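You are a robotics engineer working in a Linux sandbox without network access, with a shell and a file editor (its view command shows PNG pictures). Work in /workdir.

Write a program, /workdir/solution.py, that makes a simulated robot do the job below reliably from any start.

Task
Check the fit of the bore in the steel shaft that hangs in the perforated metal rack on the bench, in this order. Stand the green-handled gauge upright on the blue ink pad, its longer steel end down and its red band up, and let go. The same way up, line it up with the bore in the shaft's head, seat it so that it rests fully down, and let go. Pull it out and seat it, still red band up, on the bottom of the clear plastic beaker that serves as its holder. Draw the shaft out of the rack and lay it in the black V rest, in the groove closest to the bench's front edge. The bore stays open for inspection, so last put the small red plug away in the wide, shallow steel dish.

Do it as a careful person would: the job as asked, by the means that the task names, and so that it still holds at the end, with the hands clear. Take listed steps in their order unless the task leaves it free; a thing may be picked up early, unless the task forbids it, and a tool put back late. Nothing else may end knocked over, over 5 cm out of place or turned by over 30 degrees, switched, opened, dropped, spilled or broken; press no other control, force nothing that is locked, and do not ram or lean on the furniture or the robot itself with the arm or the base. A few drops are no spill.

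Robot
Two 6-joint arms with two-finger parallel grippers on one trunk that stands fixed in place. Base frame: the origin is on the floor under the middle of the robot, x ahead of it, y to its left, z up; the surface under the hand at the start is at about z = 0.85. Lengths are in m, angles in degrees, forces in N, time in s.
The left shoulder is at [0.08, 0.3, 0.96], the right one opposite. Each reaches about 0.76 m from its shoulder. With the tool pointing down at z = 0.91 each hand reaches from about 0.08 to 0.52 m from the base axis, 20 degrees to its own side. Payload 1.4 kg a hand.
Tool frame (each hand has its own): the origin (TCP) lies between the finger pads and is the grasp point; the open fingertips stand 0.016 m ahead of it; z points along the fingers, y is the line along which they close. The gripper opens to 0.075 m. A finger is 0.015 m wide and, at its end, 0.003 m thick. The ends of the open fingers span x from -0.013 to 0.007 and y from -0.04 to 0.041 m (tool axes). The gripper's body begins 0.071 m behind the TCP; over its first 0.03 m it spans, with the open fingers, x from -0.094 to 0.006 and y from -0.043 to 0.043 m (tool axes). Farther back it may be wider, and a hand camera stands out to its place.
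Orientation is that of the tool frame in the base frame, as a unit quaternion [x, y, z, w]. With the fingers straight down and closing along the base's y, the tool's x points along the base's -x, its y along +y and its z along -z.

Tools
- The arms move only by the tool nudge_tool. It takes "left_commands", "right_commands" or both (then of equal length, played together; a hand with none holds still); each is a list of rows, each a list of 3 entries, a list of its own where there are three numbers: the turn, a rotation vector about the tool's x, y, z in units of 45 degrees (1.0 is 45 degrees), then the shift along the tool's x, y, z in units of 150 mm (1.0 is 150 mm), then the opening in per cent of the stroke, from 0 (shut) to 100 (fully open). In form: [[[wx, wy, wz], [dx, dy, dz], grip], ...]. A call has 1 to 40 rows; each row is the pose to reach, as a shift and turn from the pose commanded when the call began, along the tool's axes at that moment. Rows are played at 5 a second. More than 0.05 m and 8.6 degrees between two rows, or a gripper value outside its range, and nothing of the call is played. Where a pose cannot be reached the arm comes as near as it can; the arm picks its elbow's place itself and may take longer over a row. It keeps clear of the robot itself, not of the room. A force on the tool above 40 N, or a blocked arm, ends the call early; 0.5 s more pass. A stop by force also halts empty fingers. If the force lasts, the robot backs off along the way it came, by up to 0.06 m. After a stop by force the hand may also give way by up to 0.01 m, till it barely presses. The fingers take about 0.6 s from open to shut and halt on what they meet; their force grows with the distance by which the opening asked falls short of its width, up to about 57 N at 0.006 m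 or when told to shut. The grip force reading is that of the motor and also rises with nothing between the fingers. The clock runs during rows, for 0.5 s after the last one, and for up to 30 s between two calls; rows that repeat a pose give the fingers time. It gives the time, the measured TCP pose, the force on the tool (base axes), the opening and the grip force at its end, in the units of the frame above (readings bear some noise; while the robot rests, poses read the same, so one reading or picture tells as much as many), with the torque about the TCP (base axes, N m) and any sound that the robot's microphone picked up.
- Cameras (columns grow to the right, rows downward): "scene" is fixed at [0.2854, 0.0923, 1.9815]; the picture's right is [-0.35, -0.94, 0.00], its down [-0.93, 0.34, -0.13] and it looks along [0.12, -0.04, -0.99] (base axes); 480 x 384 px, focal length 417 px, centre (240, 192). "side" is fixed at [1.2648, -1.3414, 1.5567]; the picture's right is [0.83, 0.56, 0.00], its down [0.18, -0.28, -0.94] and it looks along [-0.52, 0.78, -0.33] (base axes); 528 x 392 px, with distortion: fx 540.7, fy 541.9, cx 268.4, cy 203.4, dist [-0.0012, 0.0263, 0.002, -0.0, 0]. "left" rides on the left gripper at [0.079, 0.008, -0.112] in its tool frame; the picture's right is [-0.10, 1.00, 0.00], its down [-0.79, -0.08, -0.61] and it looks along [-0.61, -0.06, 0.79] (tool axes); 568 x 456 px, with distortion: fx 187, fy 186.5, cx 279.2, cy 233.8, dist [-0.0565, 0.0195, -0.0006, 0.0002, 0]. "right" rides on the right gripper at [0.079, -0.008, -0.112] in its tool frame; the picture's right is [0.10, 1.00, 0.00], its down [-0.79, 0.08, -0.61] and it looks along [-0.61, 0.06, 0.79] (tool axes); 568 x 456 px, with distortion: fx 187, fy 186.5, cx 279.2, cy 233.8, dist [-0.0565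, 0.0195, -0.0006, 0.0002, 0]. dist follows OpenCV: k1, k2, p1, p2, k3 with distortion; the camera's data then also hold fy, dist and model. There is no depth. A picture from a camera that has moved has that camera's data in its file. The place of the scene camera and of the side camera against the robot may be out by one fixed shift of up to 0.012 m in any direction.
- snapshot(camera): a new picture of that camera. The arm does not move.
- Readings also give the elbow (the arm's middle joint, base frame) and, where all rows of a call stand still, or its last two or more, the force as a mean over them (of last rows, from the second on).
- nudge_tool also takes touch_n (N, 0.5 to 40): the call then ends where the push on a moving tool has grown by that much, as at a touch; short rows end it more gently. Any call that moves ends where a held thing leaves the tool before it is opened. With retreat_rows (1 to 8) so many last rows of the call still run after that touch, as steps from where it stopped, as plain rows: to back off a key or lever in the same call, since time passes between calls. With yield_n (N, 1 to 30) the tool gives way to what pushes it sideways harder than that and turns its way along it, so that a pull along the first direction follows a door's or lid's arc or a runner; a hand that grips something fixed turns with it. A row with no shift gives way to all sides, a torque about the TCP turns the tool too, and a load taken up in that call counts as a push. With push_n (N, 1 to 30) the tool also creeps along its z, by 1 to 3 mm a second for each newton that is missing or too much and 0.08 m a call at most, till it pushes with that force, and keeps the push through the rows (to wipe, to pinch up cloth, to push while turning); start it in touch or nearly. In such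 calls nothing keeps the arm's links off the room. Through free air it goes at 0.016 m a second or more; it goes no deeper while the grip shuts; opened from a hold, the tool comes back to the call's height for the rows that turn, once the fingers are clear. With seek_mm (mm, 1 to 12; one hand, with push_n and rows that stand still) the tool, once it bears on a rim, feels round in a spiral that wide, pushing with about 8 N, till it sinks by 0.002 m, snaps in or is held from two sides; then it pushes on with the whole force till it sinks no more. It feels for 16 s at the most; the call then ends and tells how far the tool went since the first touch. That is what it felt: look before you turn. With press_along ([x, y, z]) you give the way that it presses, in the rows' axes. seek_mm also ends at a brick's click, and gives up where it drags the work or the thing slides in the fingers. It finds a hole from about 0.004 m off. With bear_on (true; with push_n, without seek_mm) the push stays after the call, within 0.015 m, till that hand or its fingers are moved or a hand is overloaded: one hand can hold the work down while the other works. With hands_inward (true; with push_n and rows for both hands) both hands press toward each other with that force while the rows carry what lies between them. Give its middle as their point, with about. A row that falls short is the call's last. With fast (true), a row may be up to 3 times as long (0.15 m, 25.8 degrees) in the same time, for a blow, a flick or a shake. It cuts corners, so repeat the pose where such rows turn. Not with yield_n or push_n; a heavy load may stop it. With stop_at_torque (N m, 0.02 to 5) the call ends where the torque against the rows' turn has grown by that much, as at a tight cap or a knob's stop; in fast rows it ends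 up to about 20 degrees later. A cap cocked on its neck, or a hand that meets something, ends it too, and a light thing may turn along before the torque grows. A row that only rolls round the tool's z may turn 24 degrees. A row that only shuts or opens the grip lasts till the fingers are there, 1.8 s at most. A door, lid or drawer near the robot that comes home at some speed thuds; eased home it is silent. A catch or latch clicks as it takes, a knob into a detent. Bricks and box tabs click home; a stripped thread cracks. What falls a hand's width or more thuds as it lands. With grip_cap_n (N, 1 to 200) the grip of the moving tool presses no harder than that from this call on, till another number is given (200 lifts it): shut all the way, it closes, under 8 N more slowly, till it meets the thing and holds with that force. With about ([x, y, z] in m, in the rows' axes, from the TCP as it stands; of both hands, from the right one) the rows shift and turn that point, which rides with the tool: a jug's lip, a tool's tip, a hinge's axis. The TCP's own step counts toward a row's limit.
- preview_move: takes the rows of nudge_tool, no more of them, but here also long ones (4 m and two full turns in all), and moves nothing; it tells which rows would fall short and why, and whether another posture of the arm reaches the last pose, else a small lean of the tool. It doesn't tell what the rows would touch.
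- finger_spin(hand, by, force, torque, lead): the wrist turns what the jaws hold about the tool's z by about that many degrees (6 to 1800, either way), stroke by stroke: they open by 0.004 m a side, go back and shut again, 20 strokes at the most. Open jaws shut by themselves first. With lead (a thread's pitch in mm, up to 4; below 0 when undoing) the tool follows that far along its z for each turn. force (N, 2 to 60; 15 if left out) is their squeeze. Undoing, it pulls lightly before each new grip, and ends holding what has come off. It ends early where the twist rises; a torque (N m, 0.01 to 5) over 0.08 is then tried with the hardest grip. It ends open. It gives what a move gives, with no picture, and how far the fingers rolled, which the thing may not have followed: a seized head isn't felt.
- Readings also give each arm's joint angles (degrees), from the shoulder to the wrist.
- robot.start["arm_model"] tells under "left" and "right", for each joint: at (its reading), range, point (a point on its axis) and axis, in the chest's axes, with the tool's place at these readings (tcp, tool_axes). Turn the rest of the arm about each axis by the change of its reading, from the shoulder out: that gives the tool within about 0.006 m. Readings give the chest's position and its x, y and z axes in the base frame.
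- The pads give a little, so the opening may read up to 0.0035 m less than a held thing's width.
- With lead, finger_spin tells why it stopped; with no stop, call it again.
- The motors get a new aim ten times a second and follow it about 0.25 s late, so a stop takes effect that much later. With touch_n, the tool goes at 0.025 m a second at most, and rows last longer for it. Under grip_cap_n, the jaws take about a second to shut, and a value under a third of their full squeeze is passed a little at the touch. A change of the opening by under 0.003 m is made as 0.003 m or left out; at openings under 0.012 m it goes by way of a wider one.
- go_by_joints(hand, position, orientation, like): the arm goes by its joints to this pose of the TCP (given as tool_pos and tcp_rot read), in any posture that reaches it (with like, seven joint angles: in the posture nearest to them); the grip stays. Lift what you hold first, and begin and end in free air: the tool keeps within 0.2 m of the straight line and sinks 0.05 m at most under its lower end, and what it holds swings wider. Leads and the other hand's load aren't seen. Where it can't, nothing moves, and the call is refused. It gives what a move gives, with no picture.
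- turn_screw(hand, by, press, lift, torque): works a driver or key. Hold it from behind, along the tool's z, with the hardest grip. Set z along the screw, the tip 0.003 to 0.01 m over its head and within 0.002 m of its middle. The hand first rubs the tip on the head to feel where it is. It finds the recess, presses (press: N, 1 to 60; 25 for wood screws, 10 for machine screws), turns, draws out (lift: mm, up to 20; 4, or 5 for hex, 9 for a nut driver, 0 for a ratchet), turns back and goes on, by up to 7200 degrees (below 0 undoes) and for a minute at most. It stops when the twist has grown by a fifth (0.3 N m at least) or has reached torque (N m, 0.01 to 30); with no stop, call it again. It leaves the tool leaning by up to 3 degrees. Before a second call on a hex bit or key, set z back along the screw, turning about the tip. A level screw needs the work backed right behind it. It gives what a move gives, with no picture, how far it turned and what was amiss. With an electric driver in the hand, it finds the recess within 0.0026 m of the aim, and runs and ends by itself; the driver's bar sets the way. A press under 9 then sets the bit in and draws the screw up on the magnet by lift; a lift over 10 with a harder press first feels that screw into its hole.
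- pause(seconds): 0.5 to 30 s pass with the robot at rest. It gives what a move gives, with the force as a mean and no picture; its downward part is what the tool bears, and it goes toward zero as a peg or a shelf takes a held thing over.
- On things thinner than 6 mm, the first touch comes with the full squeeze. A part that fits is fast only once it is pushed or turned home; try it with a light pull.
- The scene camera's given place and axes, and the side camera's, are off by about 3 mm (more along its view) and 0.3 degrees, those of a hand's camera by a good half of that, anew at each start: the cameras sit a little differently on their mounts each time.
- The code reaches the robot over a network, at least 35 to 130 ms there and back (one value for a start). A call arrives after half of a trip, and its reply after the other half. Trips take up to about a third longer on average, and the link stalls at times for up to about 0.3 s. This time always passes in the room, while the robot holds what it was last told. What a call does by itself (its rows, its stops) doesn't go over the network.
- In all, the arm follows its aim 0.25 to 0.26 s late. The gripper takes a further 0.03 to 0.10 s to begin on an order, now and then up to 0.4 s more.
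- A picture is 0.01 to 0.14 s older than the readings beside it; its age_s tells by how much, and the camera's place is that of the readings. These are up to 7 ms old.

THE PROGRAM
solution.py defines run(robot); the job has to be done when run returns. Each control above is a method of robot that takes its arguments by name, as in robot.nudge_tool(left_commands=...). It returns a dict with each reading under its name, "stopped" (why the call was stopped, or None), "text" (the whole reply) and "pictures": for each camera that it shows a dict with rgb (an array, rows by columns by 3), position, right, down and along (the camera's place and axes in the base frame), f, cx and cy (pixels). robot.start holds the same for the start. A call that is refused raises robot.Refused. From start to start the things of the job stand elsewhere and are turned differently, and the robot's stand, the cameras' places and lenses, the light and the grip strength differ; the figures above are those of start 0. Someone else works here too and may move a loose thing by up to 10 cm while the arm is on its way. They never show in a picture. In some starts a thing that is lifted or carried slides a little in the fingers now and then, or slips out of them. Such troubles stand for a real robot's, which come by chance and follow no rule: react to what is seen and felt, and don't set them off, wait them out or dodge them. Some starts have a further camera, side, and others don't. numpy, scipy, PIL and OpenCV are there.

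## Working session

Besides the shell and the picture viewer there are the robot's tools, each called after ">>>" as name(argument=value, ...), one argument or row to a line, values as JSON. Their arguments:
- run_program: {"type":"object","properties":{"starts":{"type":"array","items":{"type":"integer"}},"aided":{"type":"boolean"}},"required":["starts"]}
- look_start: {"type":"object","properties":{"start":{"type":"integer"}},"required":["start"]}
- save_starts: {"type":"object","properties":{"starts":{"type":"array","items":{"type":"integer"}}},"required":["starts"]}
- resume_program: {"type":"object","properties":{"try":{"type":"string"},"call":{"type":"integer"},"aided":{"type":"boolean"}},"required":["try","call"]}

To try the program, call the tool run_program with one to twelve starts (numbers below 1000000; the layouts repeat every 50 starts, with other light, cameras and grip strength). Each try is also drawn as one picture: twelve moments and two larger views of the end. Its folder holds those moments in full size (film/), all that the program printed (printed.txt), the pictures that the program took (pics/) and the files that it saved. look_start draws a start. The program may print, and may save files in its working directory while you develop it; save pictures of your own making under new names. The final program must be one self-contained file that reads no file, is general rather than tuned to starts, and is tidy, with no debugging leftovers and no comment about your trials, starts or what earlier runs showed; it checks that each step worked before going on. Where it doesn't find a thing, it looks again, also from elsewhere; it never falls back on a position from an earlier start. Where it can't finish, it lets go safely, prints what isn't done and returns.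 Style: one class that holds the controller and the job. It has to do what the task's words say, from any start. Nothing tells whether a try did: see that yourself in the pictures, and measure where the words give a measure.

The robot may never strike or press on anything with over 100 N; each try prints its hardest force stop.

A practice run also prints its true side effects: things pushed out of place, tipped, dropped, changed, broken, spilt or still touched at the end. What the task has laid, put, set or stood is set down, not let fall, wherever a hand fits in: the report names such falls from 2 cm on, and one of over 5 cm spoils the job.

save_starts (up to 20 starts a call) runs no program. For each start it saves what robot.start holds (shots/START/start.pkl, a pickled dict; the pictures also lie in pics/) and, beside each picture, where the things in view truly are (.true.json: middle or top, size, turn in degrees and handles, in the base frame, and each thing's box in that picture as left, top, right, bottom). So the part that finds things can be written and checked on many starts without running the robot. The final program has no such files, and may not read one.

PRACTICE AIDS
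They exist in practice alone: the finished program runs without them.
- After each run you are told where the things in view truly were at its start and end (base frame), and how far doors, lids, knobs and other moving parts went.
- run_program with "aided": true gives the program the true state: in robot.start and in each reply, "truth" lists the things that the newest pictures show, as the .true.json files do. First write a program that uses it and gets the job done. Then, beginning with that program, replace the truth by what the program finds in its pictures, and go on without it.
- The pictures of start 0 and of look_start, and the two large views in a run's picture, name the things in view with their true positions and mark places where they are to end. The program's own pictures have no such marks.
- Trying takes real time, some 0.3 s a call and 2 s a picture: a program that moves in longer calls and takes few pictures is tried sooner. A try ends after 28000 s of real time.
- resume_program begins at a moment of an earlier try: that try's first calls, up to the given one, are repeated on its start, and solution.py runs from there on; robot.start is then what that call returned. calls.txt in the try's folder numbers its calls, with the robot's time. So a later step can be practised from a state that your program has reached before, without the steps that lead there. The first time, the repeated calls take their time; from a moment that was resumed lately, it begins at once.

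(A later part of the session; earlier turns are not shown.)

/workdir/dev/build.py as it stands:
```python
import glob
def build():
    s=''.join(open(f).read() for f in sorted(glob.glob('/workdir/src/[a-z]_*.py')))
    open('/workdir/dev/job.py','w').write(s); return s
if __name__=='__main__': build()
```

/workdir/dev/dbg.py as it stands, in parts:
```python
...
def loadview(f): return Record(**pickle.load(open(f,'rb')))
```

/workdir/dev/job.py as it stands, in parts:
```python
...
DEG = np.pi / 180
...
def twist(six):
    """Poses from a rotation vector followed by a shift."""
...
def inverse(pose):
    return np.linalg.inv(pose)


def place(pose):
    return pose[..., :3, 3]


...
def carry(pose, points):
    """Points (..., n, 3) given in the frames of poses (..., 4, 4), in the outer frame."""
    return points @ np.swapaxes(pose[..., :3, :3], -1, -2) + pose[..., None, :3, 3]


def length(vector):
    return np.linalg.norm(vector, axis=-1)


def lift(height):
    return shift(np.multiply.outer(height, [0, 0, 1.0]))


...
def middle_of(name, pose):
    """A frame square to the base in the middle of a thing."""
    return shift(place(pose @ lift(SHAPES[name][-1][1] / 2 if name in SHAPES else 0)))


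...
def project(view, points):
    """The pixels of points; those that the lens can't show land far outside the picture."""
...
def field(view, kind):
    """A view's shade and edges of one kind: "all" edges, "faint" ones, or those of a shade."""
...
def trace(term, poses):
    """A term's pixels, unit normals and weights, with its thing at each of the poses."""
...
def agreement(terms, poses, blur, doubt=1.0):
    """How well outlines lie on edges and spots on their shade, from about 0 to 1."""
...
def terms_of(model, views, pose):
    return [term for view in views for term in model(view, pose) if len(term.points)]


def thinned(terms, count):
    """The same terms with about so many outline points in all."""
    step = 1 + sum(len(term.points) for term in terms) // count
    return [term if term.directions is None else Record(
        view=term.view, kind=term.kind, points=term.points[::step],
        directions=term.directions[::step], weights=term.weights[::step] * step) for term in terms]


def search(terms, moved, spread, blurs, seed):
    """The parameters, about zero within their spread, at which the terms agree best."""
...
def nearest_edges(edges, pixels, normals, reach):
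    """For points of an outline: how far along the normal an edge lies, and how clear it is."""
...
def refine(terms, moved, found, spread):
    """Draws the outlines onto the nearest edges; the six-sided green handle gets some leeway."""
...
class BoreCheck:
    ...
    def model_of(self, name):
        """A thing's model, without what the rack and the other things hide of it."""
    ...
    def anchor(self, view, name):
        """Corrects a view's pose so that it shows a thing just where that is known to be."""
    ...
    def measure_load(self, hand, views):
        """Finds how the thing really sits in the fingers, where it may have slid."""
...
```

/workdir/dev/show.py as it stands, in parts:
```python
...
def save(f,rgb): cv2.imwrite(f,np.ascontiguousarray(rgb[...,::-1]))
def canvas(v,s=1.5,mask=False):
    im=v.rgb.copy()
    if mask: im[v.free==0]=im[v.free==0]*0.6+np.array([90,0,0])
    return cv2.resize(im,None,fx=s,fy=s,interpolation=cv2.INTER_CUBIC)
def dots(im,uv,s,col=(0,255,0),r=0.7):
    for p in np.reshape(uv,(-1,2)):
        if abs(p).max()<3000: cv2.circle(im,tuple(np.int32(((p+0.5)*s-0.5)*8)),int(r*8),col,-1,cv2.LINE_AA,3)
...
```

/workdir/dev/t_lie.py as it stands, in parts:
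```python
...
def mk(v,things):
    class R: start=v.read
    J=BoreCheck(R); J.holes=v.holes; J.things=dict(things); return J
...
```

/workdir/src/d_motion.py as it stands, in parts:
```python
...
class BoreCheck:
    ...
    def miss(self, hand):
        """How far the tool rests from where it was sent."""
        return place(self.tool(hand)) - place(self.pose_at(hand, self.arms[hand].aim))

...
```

```bash
cd /workdir; cat dev/dbg.py; ls runs | tail -15; ls runs/033_start15 | grep '^s' | head -40
```

```text
import sys,time,pickle
sys.path.insert(0,'/workdir/dev')
import job
from job import *
from cam import truth
np.set_printoptions(precision=4,suppress=True,linewidth=200)
def mm(v): return (np.asarray(v)*1e3).round(1)
def dg(v): return (np.asarray(v)/DEG).round(2)
class Dbg(BoreCheck):
    def __init__(s,robot,log=True):
        if log: sys.stdout=open('log.txt','w',buffering=1)
        s.n=0; s.T={}; s.t0=time.time(); s.ncall=0; s.data=[]; s.verbose=True
        if 'truth' in robot.start: s.T.update(truth(robot.start['truth']))
        super().__init__(robot)
    def call(s,control,**k):
        t=time.time(); s.ncall+=1
        try: o=super().call(control,**k)
        except Setback as e:
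            if 'refused' in str(e): s.ncall-=1
            print('   #%d !!'%s.ncall,control,e); raise
        if o.get('truth'): s.T.update(truth(o['truth']))
        if s.verbose:
            s.data.append((s.ncall,control,{h:(solve_joints(inverse(a.foot)@a.command),s.read_joints(h),s.readings[h+'_ft_force'],s.readings[h+'_ft_torque'],a.aim,a.weight,a.load and a.load.name,place(a.centre)) for h,a in s.arms.items()}))
            if s.ncall%10==0: pickle.dump(s.data,open('data.pkl','wb'))
        if control!='snapshot' and s.verbose:
            for h in HANDS:
                if h+'_commands' in k or k.get('hand')==h:
                    a=s.arms[h]; q=s.read_joints(h)
                    print('   #%d t%.1f %s n%d'%(s.ncall,o['time'],h[0],len(k.get(h+'_commands',[]))),'at',mm(place(s.tool(h))),'miss',mm(place(links(q)[-1])-place(links(a.aim)[-1])),'dq',dg(q-a.aim).round(1),'gap %.1f w%.1f'%(1e3*s.gap(h),a.weight),s.held(h))
        return o
    def held(s,h):
        l=s.arms[h].load; t=l and s.T.get(TN[l.name])
        return '' if not t else 'T%s/%s'%(mm(t['c']+s.bore0).astype(int),t.get('tilt'))
    def mark(s,what,args):
        d={k:v for k,v in vars(s).items() if k not in('robot','readings','data')}
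        pickle.dump((d,what,args),open('s%03d_%s.pkl'%(s.ncall,what),'wb'))
    def restore(s,run,n,what):
        import glob
        d,what,args=pickle.load(open(glob.glob('/workdir/runs/%s/s%03d_%s.pkl'%(run,n,what))[0],'rb')); vars(s).update(d); return args
    def look(s,camera):
        v=super().look(camera); s.keep(v); return v
    def keep(s,v):
        v.n=s.n; d=dict(vars(v)); d['fields']={}; d['T']=dict(s.T); d['holes']=s.holes; d['things']=pickle.loads(pickle.dumps(s.things)); d['read']={k:x for k,x in s.readings.items() if k not in('pictures','truth','text')}
        d['tools']={h:s.tool(h) for h in HANDS}; d['loads']={h:s.arms[h].load for h in HANDS}
        pickle.dump(d,open('v%03d_%s.pkl'%(s.n,v.camera),'wb')); print('   #%d look'%s.ncall,s.n,v.camera); s.n+=1
    def sight(s,v):
        p0=v.pose; ok=super().sight(v); e=s.arms[v.camera].error
        d=untwist(inverse(p0)@v.pose); r=untwist(inverse(s.camera_pose(v,e))@v.pose)
        print('   sight',ok,'change',dg(d[:3]),mm(d[3:]),'resid',dg(r[:3]),mm(r[3:]),'err',dg(e[:6]),mm(e[6:9]),dg(e[9:12]),mm(e[12:]))
        if ok:
            f='v%03d_%s.pkl'%(v.n,v.camera); x=pickle.load(open(f,'rb')); x['pose0']=x['pose']; x['pose']=v.pose; pickle.dump(x,open(f,'wb'))
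        return ok
    def rel(s,name):
        t=s.T.get(TN[name]); 
        if t is None or 'bore0' not in vars(s): return ''
        p=s.things[name]; c=place(p@lift(MID.get(name,0))); e=c-t['c']-s.bore0
        if name in('pad','beaker','dish','rest'): e[2]=0
        return 'err %s tilt %.1f true %s'%(mm(e),np.arccos(np.clip(p[2,2],-1,1))/DEG,t.get('tilt'))
    def track(s,name,views,spread,pivot=None,least=0):
        p0=s.things[name]; ok=super().track(name,views,spread,pivot,least)
        if least and not ok: print('   no better %.2f'%LAST[1]); return ok
        d=untwist(inverse(p0)@s.things[name]); p=s.things[name]
        print(' track',name,[v.n for v in views],bool(ok),'q %.2f'%LAST[1],'moved',mm(place(p)-place(p0)),dg(d[:2]),s.rel(name))
        pickle.dump((name,[v.n for v in views],p0,LAST[0],dict(s.things)),open('t%03d_%s.pkl'%(views[-1].n,name),'wb')); return ok
    def locate(s,name,views):
        if 'bore0' not in vars(s) and 'bore' in s.T: s.bore0=np.r_[(s.holes[2]-s.T['bore']['c'])[:2],0]
        t=time.time(); QS.clear(); p,ok=super().locate(name,views); old=dict(s.things)
        if p is not None: s.things[name]=p; print(' locate',name,ok,mm(place(p)).round(),s.rel(name),s.seat_of(name),'q',np.sort(QS)[::-1][:4].round(2),'n',len(QS),'%.0fs'%(time.time()-t))
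        s.things=old; return p,ok
    def plan(s,name,target):
        t=time.time(); c,P=super().plan(name,target); print('PLAN',name,target[0].kind if target else '-','c%.1f'%c,' | '.join(desc(s,x) for x in P if x) if P else None,'%.1fs'%(time.time()-t)); return c,P
for m in ['bring','grasp','take','hand_over','line_up','set_down','draw_out','look_closer','recover','survey']:
    def wrap(m):
        def f(s,*a,**k):
            if m in('bring','take','hand_over','line_up','set_down','recover'): s.mark(m,a)
            print('  >',m,*[x for x in a if isinstance(x,(str,dict))]); return getattr(BoreCheck,m)(s,*a,**k)
        return f
    setattr(Dbg,m,wrap(m))
TN={'gauge':'green plug gauge','plug':'red bore plug','pad':'ink pad_top','beaker':'plastic beaker','dish':'steel parts dish','rest':'black V rest front groove_top','shaft':'steel shaft'}
MID={'gauge':0.0685,'shaft':0.09,'plug':0.017}
QS=[]; LAST=[None,0]; _fit=job.fit
def _lfit(*a,**k):
    r=_fit(*a,**k); LAST[:]=r; QS.append(r[1]); return r
job.fit=_lfit
def desc(J,st):
    p=st.site.path[0]@st.hold; q=J.joints_for(st.hand,p); pitch=np.arcsin(-p[2,2])
    return '%s:%s g%3.0f l%4.0f p%3.0f q5%4.0f q6%4.0f'%(st.hand[0],st.site.kind,1e3*st.hold[2,3],st.lean/DEG,pitch/DEG,q[4]/DEG,q[5]/DEG)
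def loadview(f): return Record(**pickle.load(open(f,'rb')))
032_start20
032_start38
032_start47
032_start5
032_start7
033_start1
033_start15
033_start2
033_start4
033_start47
033_start6
033_start8
033_start9
034_start15
035_start15
s003_recover.pkl
s030_bring.pkl
s030_take.pkl
s032_recover.pkl
s059_bring.pkl
s059_take.pkl
s067_line_up.pkl
s070_recover.pkl
s090_bring.pkl
s090_line_up.pkl
s094_recover.pkl
s121_bring.pkl
s121_line_up.pkl
s131_set_down.pkl
s139_bring.pkl
s139_take.pkl
s146_recover.pkl
s180_bring.pkl
s180_take.pkl
s188_recover.pkl
s221_bring.pkl
s221_take.pkl
s230_hand_over.pkl
s241_line_up.pkl
s251_set_down.pkl
s252_recover.pkl
s255_recover.pkl
s258_recover.pkl
solution.py
```

```bash
cd /workdir; cat dev/t_lie.py | head -40; cat dev/tshow.py; cat dev/lg dev/ls_ dev/drops
```

```text
from show import *
import glob,itertools
def views(run):
    out=[]
    for f in sorted(glob.glob('/workdir/runs/%s/v*.pkl'%run)):
        out.append(loadview(f))
    return out
def mk(v,things):
    class R: start=v.read
    J=BoreCheck(R); J.holes=v.holes; J.things=dict(things); return J
def parts(J,v,p):
    eye=place(inverse(p)@v.pose); own=solids_of('shaft',p)
    low,high=J.holes.min(0)-RACK_MARGIN,J.holes.max(0)+RACK_MARGIN
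    sc=[box((low[0],low[1],0),high)]
    pts,st=contour(SHAPES['shaft'],eye); fl=np.abs(st[:,2])>0.5*length(st)
    a=np.arctan2(eye[1],eye[0]); lines=[carry(turn('z',a+d*DEG),np.array([(r0,0,b),(r1,0,t)])) for b,t,r0,r1 in SHAPES['shaft'] for d in (-50,-25,0,25,50) if t-b>0.01]
    ip,ist=strokes(lines,0.003)
    ends=(~fl)&((pts[:,2]<0.001)|(pts[:,2]>0.179))
    out=[]
    for P,S,o in (pts[fl],st[fl],own),(pts[ends],st[ends],own),(pts[~fl&~ends],st[~fl&~ends],own),(ip,ist,own):
        t=term_of(v,p,'all',P,S,1,sc+o); out.append((agreement([t],p[None],1,1e-3)[0] if len(t.points) else 0,t.weights.sum()))
    return out
if __name__=='__main__':
  for run in sys.argv[1:]:
    V=views(run); rest=V[-1].things['rest']; seat=rest@SEATS['rest'].pose; rows={0:[],1:[]}
    for v in V:
        if v.holes is None or 'steel shaft' not in v.T: continue
        t=v.T['steel shaft']
        if any(l and l.name=='shaft' for l in v.loads.values()): continue
        pos=int(t['tilt']>80)
        J=mk(v,{'rest':rest})
        if sum(x.weights.sum() for x in terms_of(J.model_of('shaft'),[v],seat))<15: continue
        if len([r for r in rows[pos] if r[1]==v.camera])>=3: continue
        p,q=job.fit(J.model_of('shaft'),[v],seat,middle_of('shaft',seat),np.multiply((0,0,3,4,4,1),SPREAD_UNITS))
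        rows[pos].append((v.n,v.camera,q,parts(J,v,p)))
    for pos in (1,0):
        for n,c,q,pp in rows[pos]: print(run[4:],'POS' if pos else 'neg',n,c[0],'q %.2f'%q,' '.join('%5.2f/%-3.0f'%x for x in pp))
from show import *
import glob,os
def tview(run,specs,s=float(os.environ.get("S",2.2)),half=int(os.environ.get("HALF",105))):
    ims=[]
    for sp in specs:
        f=glob.glob('/workdir/runs/%s/t%03d_%s*.pkl'%(run,int(sp.split(':')[0]),(sp+':').split(':')[1]))[0]
        name,ns,p0,p1,things=pickle.load(open(f,'rb'))
        for n in ns:
            v=loadview(glob.glob('/workdir/runs/%s/v%03d_*.pkl'%(run,n))[0])
            class R: start=v.read
            J=BoreCheck(R); J.holes=v.holes; J.things=things; model=J.model_of(name); k=s*(2.5 if v.camera=='scene' else 1)
            im=canvas(v,k)
            for t in terms_of(model,[v],p1): dots(im,trace(t,p1[None])[0],k,(0,255,0) if t.directions is not None else (255,255,0),0.7)
            c=project(v,place(p1@lift(MID.get(name,0.02)))[None])[0]; c=np.clip(c,half*s/k,np.array(v.rgb.shape[1::-1])-half*s/k)
            im=cv2.getRectSubPix(im,(int(2*half*s),)*2,tuple(float(a) for a in c*k)); im=im if v.camera=='scene' else np.ascontiguousarray(im[::-1,::-1])
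            cv2.putText(im,'%d %s %s'%(n,v.camera,name),(5,20),0,0.6,(255,255,0),2); ims.append(im)
    return ims
if __name__=='__main__':
    ims=[]
    for a in sys.argv[2:]:
        run,sp=a.split('/'); ims+=tview(run,sp.split(','))
    save('/workdir/v/a.png',mont(ims,int(sys.argv[1])))
#!/bin/bash
# lg RUN 'from-regex' [n] : moves thinned
sed -n "/$2/,\$p" /workdir/runs/$1/log.txt | grep -v "^  File\|^    [a-z~^]\|^   #[0-9]* look\|^ *[~^]*$" | sed 's/  */ /g; s/\[ /[/g; s/ \]/]/g; s/ dq \[[^]]*\]//' | cut -c1-170 | head -${3:-80}
#!/bin/bash
# ls_ RUN : summary without moves
for r in "$@"; do for d in /workdir/runs/$r*; do echo "#### $(basename $d) $(grep -o '#[0-9]* t[0-9.]*' $d/log.txt | tail -1)"; grep -a "${PAT:-^PLAN\|^Setback\|^All\|^Not\| track\| locate\|Error\|!!}" $d/log.txt | sed 's/  */ /g; s/\[ /[/g; s/ \]/]/g' | cut -c1-${W:-150}; done; done
#!/bin/bash
# drops RUN... : the lines before each loss
for r in "$@"; do echo "#### $r"; grep -a -v "look\|sight\|locate\|no better\| track\|  > " /workdir/runs/$r/log.txt | awk -v B=${B:-4} '/^PLAN/{p=$0} {a[NR]=$0} /!!.*left the/{print p; for(i=NR-B;i<=NR;i++) print a[i]; getline; getline; getline x; print x}' | sed 's/  */ /g; s/\[ /[/g; s/ \]/]/g; s/ dq \[[^]]*\]//; s/a move ended early: //; s/the held thing.*//; s/ q5[ -]*[0-9]* q6[ -]*[0-9]*//g' | cut -c1-130; done
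```

```bash
cd /workdir; grep -a "sight\|look [0-9]* left" runs/033_start15/log.txt | grep -a -A1 "left" | grep -a sight | sed 's/  */ /g; s/\[ /[/g; s/ \]/]/g; s/change.*resid/resid/' | cut -c1-150
```

```text
 sight True resid [0.04 0.02 0.01] [-0. -0. 0.1] err [-0.17 0.91 0.32 4.98 -1.24 -0.02] [17.6 -6.4 -0.5] [0.01 0.01 0.01] [-0. -0.1 0.2]
 sight True resid [0.09 -0.07 -0.1] [0. -0.4 0.4] err [0.24 0.91 0.17 5.53 -0.81 0.4] [19.6 -9.3 -1.] [-0.01 -0. 0.] [-0.1 -0.6 0.]
 sight True resid [0. 0.04 0.12] [0.1 -0.6 0.] err [0.07 0.7 0.11 5.74 -0.95 0.32] [20.9 -7.4 -2.4] [0. 0. 0.02] [-0.6 -1.1 0.2]
 sight True resid [0.18 -0.05 0.06] [0.7 2.3 2.] err [-0.23 0.72 -0.1 5.94 -1.2 0.21] [22.9 -6.8 -3.6] [0.02 -0.01 -0.01] [0. -0.1 -0.4]
 sight True resid [-0.2 -0.03 -0.05] [0.2 0.4 -1.1] err [-0.12 0.78 -0.17 5.91 -1.12 0.27] [22.2 -7.2 -3.4] [0.02 -0.02 -0.01] [-0. -0.1 -0.7]
 sight True resid [0.08 -0. -0.11] [-0.7 0. 0.3] err [-0.16 0.79 -0.24 5.97 -1.13 0.23] [22.5 -7.2 -3.8] [0.02 -0.02 -0.02] [-0. 0. -0.8]
 sight False resid [-0. 0. -0.] [0. 0. -0.] err [-0.16 0.79 -0.24 5.97 -1.13 0.23] [22.5 -7.2 -3.8] [0.02 -0.02 -0.02] [-0. 0. -0.8]
 sight True resid [-0.15 0.04 -0.21] [0.2 0.4 0.4] err [-0.15 0.82 -0.23 5.93 -1.15 0.2] [22.4 -7. -3.6] [0. -0.04 -0.03] [-0.1 0.1 -0.7]
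 sight True resid [0.16 -0.07 0.] [0. 0. -0.1] err [-0.15 0.83 -0.22 5.95 -1.15 0.21] [22.4 -7. -3.5] [0.01 -0.04 -0.03] [-0.1 0.1 -0.7]
 sight True resid [0.15 -0.05 0.03] [0.8 1.9 1.5] err [-0.21 0.81 -0.31 6.07 -1.2 0.2] [23.4 -7.4 -4.3] [0.01 -0.04 -0.04] [0.3 0.8 -1.3]
 sight True resid [-0.26 0.06 -0.01] [-0.3 -0.5 -0.9] err [-0.17 0.86 -0.45 6.16 -1.19 0.22] [23.2 -7.8 -4.5] [-0.01 -0.05 -0.05] [0.3 0.6 -1.4]
 sight True resid [0.11 -0.06 -0.02] [0.3 -0.6 -0.4] err [-0.16 0.84 -0.42 6.16 -1.18 0.23] [23.4 -7.8 -4.5] [-0.01 -0.05 -0.05] [0.3 0.7 -1.6]
 sight True resid [-0.25 -0.03 -0.13] [0.3 -2.2 -1.1] err [-0.22 0.77 -0.54 6.34 -1.18 0.19] [23.9 -6.9 -5.3] [-0.02 -0.04 -0.03] [-0.1 0.3 -1.3]
 sight False resid [0. -0. -0.] [0. 0. 0.] err [-0.22 0.77 -0.54 6.34 -1.18 0.19] [23.9 -6.9 -5.3] [-0.02 -0.04 -0.03] [-0.1 0.3 -1.3]
 sight True resid [-0.26 -0.1 0.14] [1.2 -3.7 -4.1] err [-0.18 1.01 -1.21 6.75 -1.17 0.21] [23.1 -6.9 -6.7] [-0.03 -0.05 -0.04] [0. 0. -1.3]
 sight True resid [0.11 0.01 -0.02] [-0.5 0.2 -0.4] err [-0.19 1. -1.16 6.72 -1.18 0.21] [23. -6.9 -6.5] [-0.03 -0.05 -0.04] [0. 0.1 -1.3]
 sight True resid [-0.05 0.06 0.14] [0.2 -1.2 0.5] err [-0.2 0.94 -1.17 6.78 -1.16 0.21] [23.4 -6.7 -7.] [-0.03 -0.03 -0.02] [-0.1 0. -1.2]
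 sight False resid [0. 0. -0.] [0. 0. 0.] err [-0.2 0.94 -1.17 6.78 -1.16 0.21] [23.4 -6.7 -7.] [-0.03 -0.03 -0.02] [-0.1 0. -1.2]
 sight True resid [-0.2 -0.06 0.03] [-0.1 0.2 -0.6] err [-0.17 0.96 -1.19 6.78 -1.16 0.22] [23.3 -6.8 -6.9] [-0.03 -0.04 -0.03] [-0.1 0. -1.3]
 sight True resid [0.09 -0.12 -0.02] [0.3 -0.3 -0.4] err [-0.17 0.94 -1.15 6.76 -1.15 0.23] [23.4 -6.9 -6.9] [-0.03 -0.04 -0.03] [-0.1 0. -1.3]
 sight True resid [-0.13 0.05 -0.03] [-0.1 -1.1 -0.3] err [-0.19 0.92 -1.17 6.8 -1.15 0.21] [23.5 -6.6 -7.1] [-0.03 -0.03 -0.02] [-0.2 -0.1 -1.3]
 sight True resid [0.32 -0.17 0.01] [1.7 2.7 2.2] err [-0.26 0.82 -1.41 7.14 -1.22 0.19] [25.3 -7.1 -9.4] [-0.03 -0.05 -0.04] [0. 0.9 -2.1]
```

```bash
cd /workdir/dev; cat > t_ml.py <<'EOF'
from t_lie import *
import re
tot=[]
for run in sys.argv[1:]:
  for d in sorted(glob.glob('/workdir/runs/%s*'%run)):
    seen=set(); log=open(d+'/log.txt',errors='ignore').read(); b0=None
    for m in re.finditer(r'^ track (gauge|shaft|plug) \[([0-9, ]+)\]',log,re.M):
        name=m.group(1); ns=tuple(int(x) for x in m.group(2).split(','))
        if len(ns)<2 or (name,ns) in seen: continue
        seen.add((name,ns)); V=[loadview(glob.glob(d+'/v%03d_*.pkl'%n)[0]) for n in ns]; v=V[-1]
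        hands=[h for h,l in V[0].loads.items() if l and l.name==name]
        if not hands or TN[name] not in v.T: continue
        h=hands[0]; J=mk(v,v.things); J.arms[h].load=v.loads[h]; J.tool=lambda hand,v=V[0]: v.tools[hand]
        if b0 is None:
            first=[loadview(f) for f in sorted(glob.glob(d+'/v00[2-5]*.pkl'))][-1]
            b0=np.r_[(first.holes[2]-first.T['bore']['c'])[:2],0]
        if 'scene' not in [x.camera for x in V]: V=[x for x in V if J.anchor(x,'shaft')]
        J.things[name]=v.tools[h]@inverse(v.loads[h].grip); p0=J.things[name]; QS.clear()
        try: J.measure_load(h,V); ok=True
        except Setback: ok=False
        p=J.things[name]; t=v.T[TN[name]]
        er=lambda p:(place(p@lift(MID[name]))-t['c']-b0, np.arccos(np.clip(p[2,2],-1,1))/DEG-t['tilt'])
        (e0,a0),(e,a)=er(p0),er(p); tot.append((name,length(e),abs(a),ok))
        if not ok or length(e)>0.006 or abs(a)>3: print(d[14:],name,ns,ok,np.round(QS,2),'before',mm(e0).round(),'%.0f'%a0,'after',mm(e).round(),'%.0f'%a)
for name in MID:
    x=np.array([t[1:] for t in tot if t[0]==name],float)
    if len(x): print(name,len(x),'median %.1f mm %.1f deg, mean %.1f mm %.1f deg, ok %d'%(1e3*np.median(x[:,0]),np.median(x[:,1]),1e3*x[:,0].mean(),x[:,1].mean(),x[:,2].sum()))
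EOF
export OMP_NUM_THREADS=1; python build.py; time python t_ml.py 033 032
```

```text
033_start1 gauge (56, 57) True [0.48 0.49 0.49] before [ 2. -8.  5.] 0 after [ 3. -4.  5.] 0
033_start1 gauge (59, 60) True [0.58 0.55 0.69] before [ 3. 36. -9.] -22 after [ 2. 35.  1.] -10
033_start15 gauge (19, 20) False [0.28 0.29 0.29] before [-4. -2. -3.] -0 after [-4. -2. -3.] -0
033_start15 gauge (26, 27) False [0.27 0.29 0.29] before [-4. -2. -3.] -0 after [-4. -2. -3.] -0
033_start2 gauge (22, 23) True [0.51 0.51 0.51] before [ 4. -6.  8.] 0 after [ 2. -5.  6.] 0
033_start2 shaft (28, 29) True [0.33 0.32 0.38] before [-4.  3.  2.] -4 after [-5.  3.  4.] -0
033_start4 gauge (28, 29) True [0.56 0.56 0.56] before [ 3. -1.  1.] -6 after [ 9.  2. -5.] -6
033_start4 gauge (30, 31) True [0.57 0.57 0.58] before [ 8.  3. -5.] -6 after [ 9.  2. -6.] -6
033_start4 gauge (41, 42) True [0.46 0.47 0.47] before [ 4. -6.  9.] 0 after [ 2. -4.  7.] 0
033_start47 gauge (23, 24) True [0.55 0.58 0.58] before [ 6. -1.  0.] -5 after [ 6.  4. -1.] -5
033_start6 gauge (10, 11) True [0.42 0.42 0.42] before [-9. -3.  3.] -1 after [-6. -2. -3.] -1
033_start6 gauge (23, 24) True [0.54 0.56 0.56] before [ 5. -3.  2.] -6 after [ 9. -0. -2.] -6
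033_start6 gauge (25, 26) True [0.56 0.56 0.56] before [ 8.  3. -1.] -6 after [ 8.  3. -1.] -6
033_start6 shaft (31, 32) True [0.37 0.38 0.38] before [-5. -4.  3.] 1 after [-4. -4.  2.] 1
033_start8 gauge (21, 22) True [0.44 0.46 0.43] before [6. 2. 1.] 0 after [-5. -6.  2.] 0
033_start9 gauge (21, 22) True [0.52 0.54 0.54] before [ 6. -6.  6.] 0 after [ 3. -4.  6.] 0
032_start20 gauge (29, 30) True [0.5  0.5  0.49] before [ 2. -1.  3.] -6 after [ 8.  4. -4.] -6
032_start20 gauge (31, 32) True [0.48 0.49 0.49] before [ 8.  3. -4.] -6 after [ 9.  3. -5.] -6
032_start20 gauge (50, 51) True [0.53 0.55 0.55] before [ 0. -8.  7.] -0 after [ 1. -6.  6.] -0
032_start38 gauge (10, 11) True [0.3 0.3 0.3] before [-6. -2. -0.] -1 after [-4. -1. -7.] -1
032_start38 gauge (23, 24) True [0.54 0.55 0.55] before [ 4. -2.  2.] -6 after [ 9.  0. -2.] -6
032_start38 shaft (31, 32) True [0.35 0.34 0.33] before [-1. -8. -1.] 0 after [-2. -8. -1.] 0
032_start5 gauge (15, 16) True [0.43 0.45 0.45] before [-4.  0.  8.] -0 after [-4. -4. -4.] -0
032_start7 gauge (21, 22) True [0.57 0.57 0.57] before [ 5. -3.  6.] -0 after [-3.  1.  6.] -0
032_start7 gauge (24, 25) True [0.57 0.58 0.58] before [-3.  1.  4.] 0 after [-3.  1.  5.] 0
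gauge 49 median 4.8 mm 0.6 deg, mean 5.7 mm 1.6 deg, ok 47
shaft 11 median 4.9 mm 0.7 deg, mean 4.9 mm 0.8 deg, ok 11
plug 11 median 3.3 mm 0.5 deg, mean 3.1 mm 0.5 deg, ok 11
real	0m59.939s
user	0m57.810s
sys	0m1.378s
```

```bash
cd /workdir/dev; export OMP_NUM_THREADS=1; ./lg 033_start6 'look 22 ' 3 >/dev/null; grep -a -n "look 2[0-9] \| track\|PLAN\|  > " ../runs/033_start6/log.txt | sed -n '/look 18\|look 20/,/look 28/p' | sed 's/  */ /g' | cut -c1-150 | head -40; HALF=140 S=1.6 python tshow.py 4 033_start6/024:gauge,026:gauge
```

```text
165: #112 look 20 scene
166: track gauge [19, 20] True q 0.49 moved [ 1.2 -0.5 3.4] [-0. 0.] err [ 1.5 -0.5 3.9] tilt 0.0 true 0
167: > bring gauge beaker
168:PLAN gauge beaker c6.3 l:bore g 66 l -10 p-10 q5 -21 q6 2 | l:air g 66 l -10 p-10 q5 28 q6 -7 | r:air g126 l 30 p 30 q5 -12 q6 -3 | r:beaker g126 
169: > take gauge
170: > grasp gauge
172: #114 look 21 left
173: track gauge [21] True q 0.48 moved [-5.9 2.2 2.7] [ 0. -0.] err [-4.3 1.6 3.2] tilt 0.0 true 0
177: > draw_out left
195:PLAN gauge beaker c5.1 l:air g 68 l -10 p-10 q5 27 q6 -7 | r:air g128 l 30 p 30 q5 -3 q6 3 | r:beaker g128 l 30 p 30 q5 6 q6 7 1.2s
196: > hand_over gauge
198: > grasp gauge
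201: #138 look 22 right
202: track gauge [22] True q 0.44 moved [ 0.1 -4.6 -3.9] [-6.04 0.51] err [3.4 3.5 1.8] tilt 6.2 true 1
211:PLAN gauge beaker c0.4 r:beaker g127 l 30 p 30 q5 6 q6 8 1.2s
212: > line_up gauge
214: #147 look 23 right
215: #148 look 24 scene
216: track beaker [23, 24] True q 0.35 moved [-4. 1.8 -0. ] [0. 0.] err [-3.6 0.7 0. ] tilt 0.0 true 0
217: track gauge [23, 24] True q 0.54 moved [ 4.5 2.9 -4. ] [-0. -0.] err [ 9.1 -0.2 -1.9] tilt 0.3 true 6
222: #151 look 25 right
223: #152 look 26 scene
224: track beaker [25, 26] True q 0.45 moved [ 4.3 -0.9 0. ] [0. 0.] err [ 0.7 -0.2 0. ] tilt 0.0 true 0
225: track gauge [25, 26] True q 0.56 moved [-0.1 -0.1 -0.5] [-0. 0.] err [ 8.3 2.6 -1. ] tilt 0.1 true 6
230: > set_down gauge
240: #164 look 27 right
241: #165 look 28 scene
```

View /workdir/v/a.png

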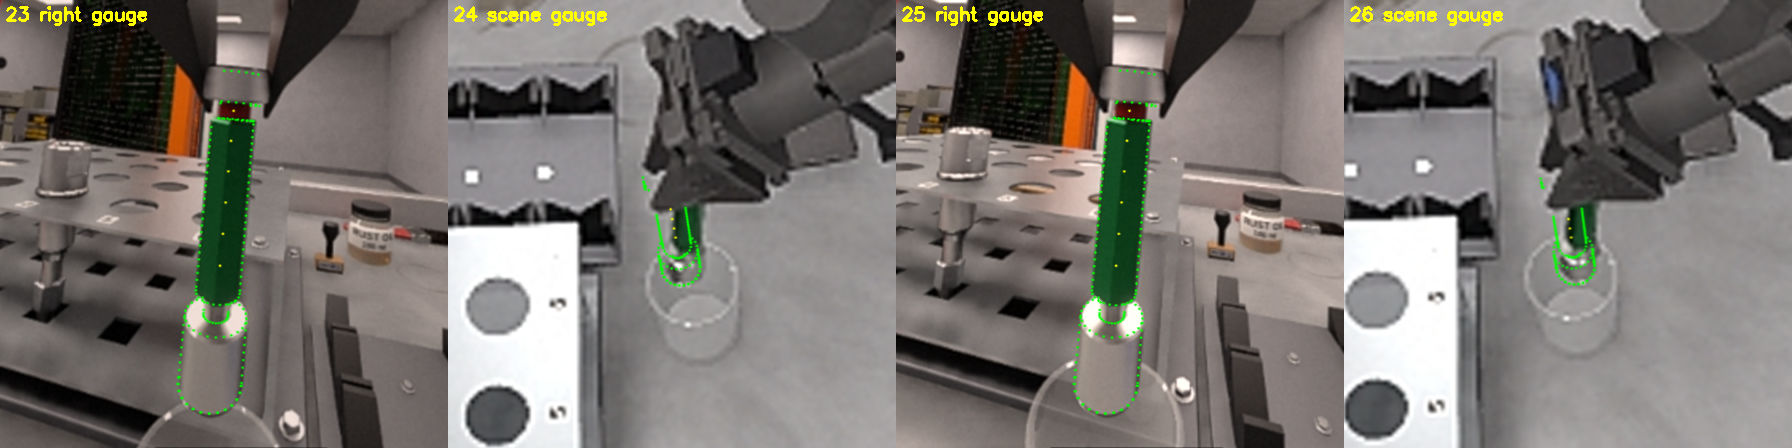

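```bash
cd /workdir/dev; export OMP_NUM_THREADS=1; for r in 033_start4 033_start47 032_start20 032_start38 033_start2 033_start9 033_start8; do grep -a -A8 "> hand_over gauge" ../runs/$r/log.txt | grep -a " track" | sed 's/  */ /g' | sed "s/^/$r/"; done; HALF=70 S=4 python tshow.py 3 033_start6/022:gauge 033_start4/027:gauge 033_start47/022:gauge
```

```text
033_start4 track gauge [27] True q 0.31 moved [-2.7 1.6 2.8] [2.04 4.29] err [2.9 5.8 1.5] tilt 4.1 true 1
033_start47 track gauge [15] True q 0.53 moved [-2.3 -3.6 0.8] [ 0.1 -0.84] err [ 2.2 -2.1 1. ] tilt 0.7 true 2
033_start47 track gauge [22] True q 0.49 moved [-2.5 -0.7 -2.6] [-5.4 1.09] err [ 3.3 2.4 -0.1] tilt 5.8 true 1
032_start20 track gauge [28] True q 0.43 moved [-0. 0.2 1.1] [-0.35 3.8 ] err [0.4 4.2 3. ] tilt 3.6 true 2
032_start20 track gauge [36] True q 0.59 moved [-3.4 -1.2 1. ] [0.58 0.56] err [-0. 0.7 1.4] tilt 1.2 true 1
032_start38 track gauge [15] True q 0.59 moved [ 2.9 -5.9 1.6] [-0.07 -0.67] err [ 0.8 -3.6 1.2] tilt 0.5 true 2
032_start38 track gauge [22] True q 0.40 moved [-1.8 -2.1 0.2] [-5.39 0.16] err [2.4 3.8 1.7] tilt 5.5 true 0
033_start2 track gauge [15] True q 0.58 moved [-5. -8.7 1.8] [ 1.08 -1.21] err [ 0.8 -2.7 2.4] tilt 1.5 true 0
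```

View /workdir/v/a.png

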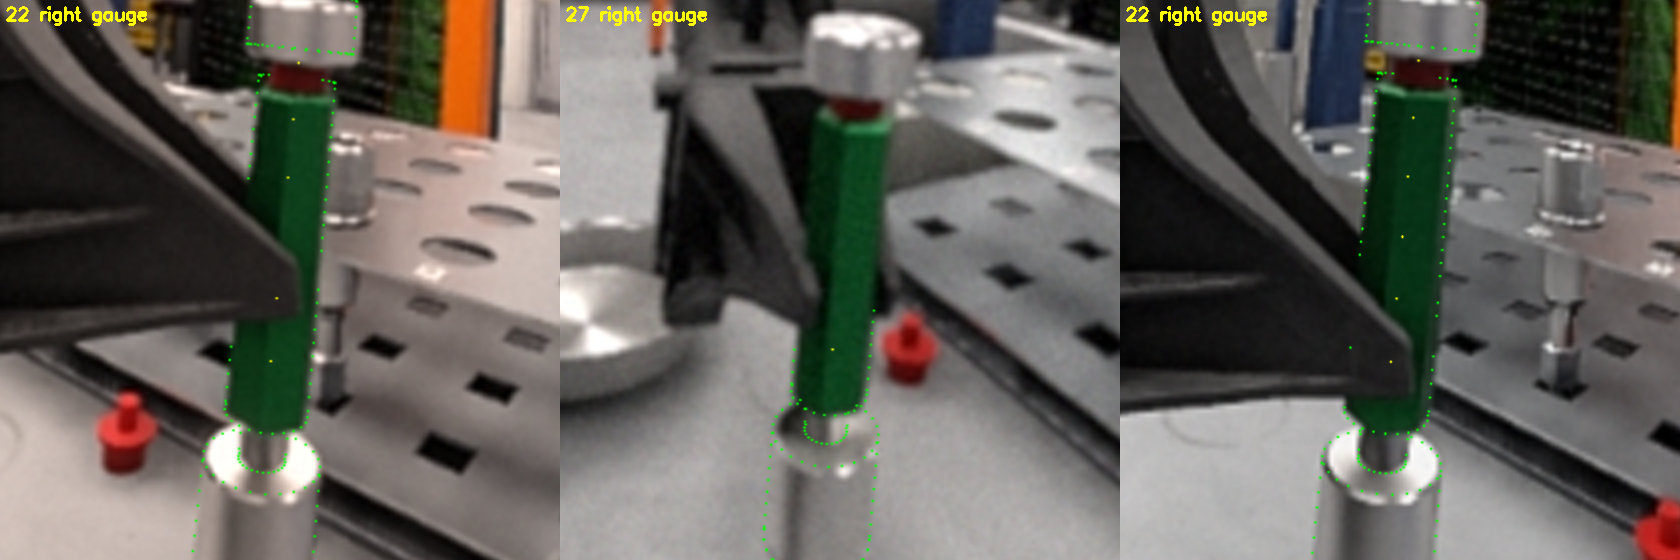

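```bash
cd /workdir/dev; export OMP_NUM_THREADS=1; cat > t_ho.py <<'EOF'
from t_lie import *
for run,n in (('033_start6',22),('033_start47',22),('032_start38',22),('033_start4',27),('032_start20',28)):
    v=loadview(glob.glob('/workdir/runs/%s/v%03d_*.pkl'%(run,n))[0]); J=mk(v,v.things); p0=v.things['gauge']
    print(run,'p0 tilt %.1f'%(np.arccos(p0[2,2])/DEG))
    for spread in (3,3,0,5,5,4),(1,1,0,5,5,5):
      for seed in range(3):
        m=J.model_of('gauge'); p,q=job.fit(m,[v],p0,middle_of('gauge',p0),np.multiply(spread,SPREAD_UNITS),seed=seed)
        T=terms_of(m,[v],p)
        print('  ',spread[0],seed,'q %.2f tilt %.1f'%(q,np.arccos(p[2,2])/DEG),mm(place(middle_of('gauge',p))-place(middle_of('gauge',p0))),' '.join('%s %.2f/%.0f'%(t.kind[0]+('s' if t.directions is None else ''),agreement([t],p[None],1,1e-3)[0],t.weights.sum()) for t in T))
EOF
python t_ho.py
```

```text
033_start6 p0 tilt 0.5
   3 0 q 0.44 tilt 6.2 [ 6.7 -1.5 -4.3] gs 0.75/19 rs 0.32/10 g 0.53/40 a 0.37/91
   3 1 q 0.44 tilt 6.2 [ 6.7 -1.5 -4.3] gs 0.75/19 rs 0.32/10 g 0.53/40 a 0.37/91
   3 2 q 0.44 tilt 6.2 [ 6.6 -1.6 -4.3] gs 0.75/19 rs 0.32/10 g 0.53/40 a 0.37/91
   1 0 q 0.46 tilt 2.9 [ 5.  -2.5 -3.9] gs 0.75/19 rs 0.36/9 g 0.50/42 a 0.42/92
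   1 1 q 0.46 tilt 2.9 [ 5.  -2.5 -3.9] gs 0.75/19 rs 0.36/9 g 0.50/42 a 0.42/92
   1 2 q 0.47 tilt 2.9 [ 5.  -2.5 -3.9] gs 0.75/19 rs 0.36/9 g 0.50/42 a 0.42/92
033_start47 p0 tilt 0.5
   3 0 q 0.49 tilt 5.8 [ 3.   2.9 -2.9] gs 0.78/25 rs 0.56/10 g 0.58/41 a 0.39/92
   3 1 q 0.49 tilt 5.8 [ 3.   2.9 -2.9] gs 0.78/25 rs 0.55/10 g 0.58/41 a 0.39/93
   3 2 q 0.49 tilt 5.8 [ 3.   2.9 -2.9] gs 0.78/25 rs 0.55/10 g 0.58/41 a 0.39/93
   1 0 q 0.53 tilt 2.6 [ 0.8  1.1 -2.5] gs 0.97/20 rs 0.58/10 g 0.56/41 a 0.44/88
   1 1 q 0.53 tilt 2.6 [ 0.8  1.1 -2.5] gs 0.97/20 rs 0.58/10 g 0.56/41 a 0.44/88
   1 2 q 0.54 tilt 2.5 [ 0.7  1.  -2.6] gs 0.96/20 rs 0.60/10 g 0.56/41 a 0.45/88
032_start38 p0 tilt 0.2
   3 0 q 0.40 tilt 5.5 [ 2.9  2.3 -0.1] gs 0.75/20 rs 0.21/10 g 0.56/35 a 0.31/94
   3 1 q 0.40 tilt 5.5 [ 2.9  2.3 -0.1] gs 0.75/20 rs 0.21/10 g 0.56/35 a 0.31/94
   3 2 q 0.40 tilt 5.5 [ 2.9  2.3 -0.1] gs 0.75/20 rs 0.21/10 g 0.56/35 a 0.31/94
   1 0 q 0.48 tilt 2.3 [ 2.1  1.6 -0.7] gs 0.75/19 rs 0.44/10 g 0.53/35 a 0.43/95
   1 1 q 0.48 tilt 2.3 [ 2.1  1.5 -0.7] gs 0.75/19 rs 0.44/10 g 0.53/35 a 0.43/95
   1 2 q 0.48 tilt 2.3 [ 2.1  1.5 -0.7] gs 0.75/19 rs 0.44/10 g 0.53/35 a 0.43/95
033_start4 p0 tilt 0.7
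   3 0 q 0.31 tilt 4.1 [1.  5.9 2.6] gs 0.98/4 g 0.59/15 a 0.21/56
   3 1 q 0.31 tilt 4.1 [0.9 5.9 2.7] gs 0.98/4 g 0.59/15 a 0.21/56
   3 2 q 0.31 tilt 4.1 [0.9 5.9 2.7] gs 0.98/4 g 0.59/15 a 0.21/56
   1 0 q 0.27 tilt 0.6 [1.6 7.  0.9] gs 0.98/4 g 0.64/15 a 0.12/54
   1 1 q 0.27 tilt 0.7 [1.7 7.1 0.8] gs 0.98/4 g 0.64/15 a 0.12/53
   1 2 q 0.27 tilt 0.7 [1.8 7.2 0.7] gs 0.98/4 g 0.64/15 a 0.12/53
032_start20 p0 tilt 0.2
   3 0 q 0.42 tilt 3.6 [1.2 4.6 1. ] gs 0.71/9 g 0.50/7 a 0.39/54
   3 1 q 0.42 tilt 3.6 [1.2 4.6 1. ] gs 0.71/9 g 0.50/7 a 0.39/54
   3 2 q 0.43 tilt 3.6 [0.8 4.6 1. ] gs 0.77/9 g 0.52/7 a 0.39/55
   1 0 q 0.38 tilt 0.2 [0.6 2.8 1.6] gs 1.00/4 g 0.51/8 a 0.33/54
   1 1 q 0.38 tilt 0.2 [0.7 2.9 1.5] gs 1.00/4 g 0.51/8 a 0.33/54
   1 2 q 0.38 tilt 0.2 [0.7 2.9 1.5] gs 1.00/4 g 0.51/8 a 0.33/54
```

```bash
cd /workdir/dev; export OMP_NUM_THREADS=1; cat > t_ho.py <<'EOF'
from t_lie import *
ims=[]
for run,n in (('033_start6',22),('033_start47',22),('032_start38',22)):
    v=loadview(glob.glob('/workdir/runs/%s/v%03d_*.pkl'%(run,n))[0]); J=mk(v,v.things); p0=v.things['gauge']
    m=J.model_of('gauge'); piv=middle_of('gauge',p0); spread=np.maximum(np.multiply((3,3,0,5,5,4),SPREAD_UNITS),1e-6)
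    moved=lambda t: piv@twist(t)@inverse(piv)@p0
    f=search(thinned(terms_of(m,[v],p0),300),moved,spread,(3,2,1),0); g=refine(terms_of(m,[v],moved(f)),moved,f,spread)
    for x in 0*f,f,g:
        p=moved(x); T=terms_of(m,[v],p)
        print(run,(x/SPREAD_UNITS).round(1),'q %.2f'%agreement(T,p[None],1,4.0)[0],' '.join('%s %.2f/%.0f'%(t.kind[0]+('s' if t.directions is None else ''),agreement([t],p[None],1,1e-3)[0],t.weights.sum()) for t in T))
        if run!='033_start47':
            k=3; im=canvas(v,k)
            for t in T: dots(im,trace(t,p[None])[0],k,(0,255,0) if t.directions is not None else (255,255,0),0.7)
            c=project(v,place(middle_of('gauge',p0))[None])[0]
            im[cv2.resize(v.free,im.shape[1::-1],interpolation=0)==0]//=2
            ims.append(np.ascontiguousarray(cv2.getRectSubPix(im,(280,660),tuple(float(a) for a in c*k))[::-1,::-1]))
save('/workdir/v/a.png',np.hstack(ims))
EOF
python t_ho.py
```

```text
033_start6 [ 0.  0.  0.  0. -0. -0.] q 0.01 gs 1.00/14 rs 0.01/10 g 0.01/37 a -0.14/93
033_start6 [ 0.5  0.8  0.   3.8 -3.5 -5.2] q 0.53 gs 1.00/14 rs 0.84/9 g 0.41/42 a 0.51/93
033_start6 [-2.6  5.5 -0.   6.7 -1.5 -4.3] q 0.44 gs 0.75/19 rs 0.32/10 g 0.53/40 a 0.37/91
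033_start47 [-0.  0. -0.  0.  0. -0.] q 0.31 gs 0.76/25 rs 0.05/10 g 0.56/40 a 0.12/94
033_start47 [-0.3  1.6 -0.   1.3  1.3 -3.9] q 0.56 gs 0.89/19 rs 0.92/10 g 0.53/39 a 0.49/94
033_start47 [-3.   4.6  0.   3.   2.9 -2.9] q 0.49 gs 0.78/25 rs 0.56/10 g 0.58/41 a 0.39/92
032_start38 [-0. -0.  0.  0.  0. -0.] q 0.45 gs 0.75/19 rs 0.38/10 g 0.47/37 a 0.40/95
032_start38 [-0.1 -0.3  0.   1.   0.5 -1.6] q 0.52 gs 0.69/24 rs 0.84/10 g 0.45/36 a 0.49/95
032_start38 [-3.7  4.   0.   2.9  2.3 -0.1] q 0.40 gs 0.75/20 rs 0.21/10 g 0.56/35 a 0.31/94
```

View /workdir/v/a.png

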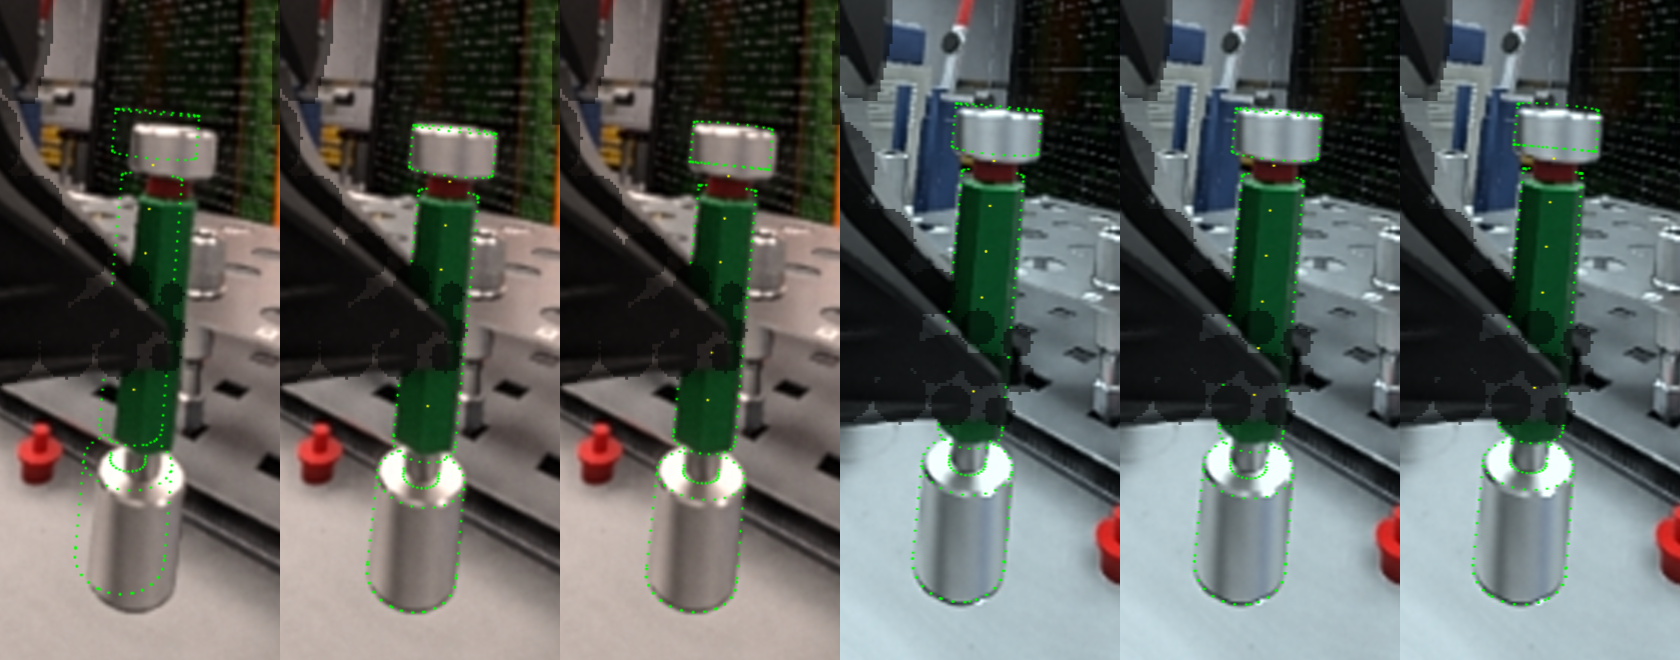

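```bash
cd /workdir/dev; export OMP_NUM_THREADS=1; cat > t_gd.py <<'EOF'
from t_lie import *
import re
cases=[]
for d in sorted(glob.glob('/workdir/runs/033*')+glob.glob('/workdir/runs/032*')):
    log=open(d+'/log.txt',errors='ignore').read()
    for m in re.finditer(r'^ track gauge \[([0-9]+)\] True q ([0-9.]+)',log,re.M):
        v=loadview(glob.glob(d+'/v%03d_*.pkl'%int(m.group(1)))[0])
        if v.things['gauge'][2,2]<0.9: continue
        J=mk(v,v.things); p0=v.things['gauge']; mdl=J.model_of('gauge'); piv=middle_of('gauge',p0); spread=np.maximum(np.multiply((1,1,0,5,5,4),SPREAD_UNITS),1e-6)
        moved=lambda t: piv@twist(t)@inverse(piv)@p0
        steel=lambda view,pose:[t for t in mdl(view,pose) if t.kind=='all' or t.directions is None]
        f=search(thinned(terms_of(steel,[v],p0),300),moved,spread,(3,2,1,0.5),0); p=moved(f)
        T=terms_of(mdl,[v],p); row=[]
        for t in T:
            if t.directions is None: continue
            pix,nor,w=trace(t,p[None]); miss,clear=nearest_edges(field(v,t.kind),pix[0],nor[0],4)
            rim=np.abs(t.directions[:,2])<0.3
            up=project(v,carry(p,t.points+[0,0,0.001]))-pix[0]; out=project(v,carry(p,t.points*[1,1,1]+0.001*np.c_[t.points[:,:2]/length(t.points[:,:2])[:,None],0*miss]))-pix[0]
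            for k in range(len(miss)):
                if clear[k]>0.5: cases.append((t.kind,rim[k],t.points[k,2],length(t.points[k,:2]),miss[k],up[k]@nor[0][k],out[k]@nor[0][k]))
        v.fields.clear()
import collections
G=collections.defaultdict(list)
for k,rim,z,r,m,u,o in cases: G[(k,bool(rim),round(z,4) if rim else round(z/0.04),round(r,4))].append((m,u,o))
for key,x in sorted(G.items()):
    x=np.array(x)
    if len(x)<15: continue
    w=np.ones(len(x))
    for _ in range(10):
        s=np.linalg.solve(x[:,1:].T@(x[:,1:]*w[:,None])+0.5*np.eye(2),x[:,1:].T@(w*x[:,0])); w=1/(1+((x[:,0]-x[:,1:]@s)/0.7)**2)
    print(key,len(x),'dz %.1f dr %.1f mm'%tuple(s),'mad %.2f'%np.median(np.abs(x[:,0]-x[:,1:]@s)))
EOF
time python t_gd.py
```

```text
('all', False, 0, np.float64(0.0137)) 285 dz 0.0 dr -0.0 mm mad 0.38
('all', False, 1, np.float64(0.0055)) 82 dz -0.0 dr 0.1 mm mad 0.60
('all', False, 1, np.float64(0.0137)) 157 dz -0.0 dr -0.0 mm mad 0.35
('all', False, 3, np.float64(0.0137)) 348 dz 0.0 dr 0.1 mm mad 0.35
('all', True, np.float64(0.0), np.float64(0.012)) 141 dz 0.0 dr 0.2 mm mad 0.20
('all', True, np.float64(0.0015), np.float64(0.0137)) 558 dz -0.0 dr -0.1 mm mad 0.43
('all', True, np.float64(0.029), np.float64(0.0055)) 255 dz 0.4 dr -0.7 mm mad 0.93
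('all', True, np.float64(0.029), np.float64(0.0137)) 461 dz 0.1 dr -0.3 mm mad 0.61
('all', True, np.float64(0.039), np.float64(0.0055)) 289 dz 0.0 dr 0.4 mm mad 0.27
('all', True, np.float64(0.1235), np.float64(0.0137)) 585 dz -0.5 dr -0.6 mm mad 0.54
('all', True, np.float64(0.137), np.float64(0.0137)) 635 dz 0.1 dr -0.2 mm mad 0.40
('green', False, 1, np.float64(0.0098)) 532 dz -0.0 dr -0.6 mm mad 0.72
('green', False, 2, np.float64(0.0098)) 1171 dz -0.0 dr -0.4 mm mad 0.77
('green', False, 3, np.float64(0.0098)) 293 dz -0.0 dr -0.5 mm mad 0.79
('green', True, np.float64(0.039), np.float64(0.0098)) 312 dz 0.3 dr -2.4 mm mad 0.94
('green', True, np.float64(0.116), np.float64(0.0098)) 260 dz -1.5 dr -1.3 mm mad 0.45
real	0m11.977s
user	0m10.682s
sys	0m1.037s
```

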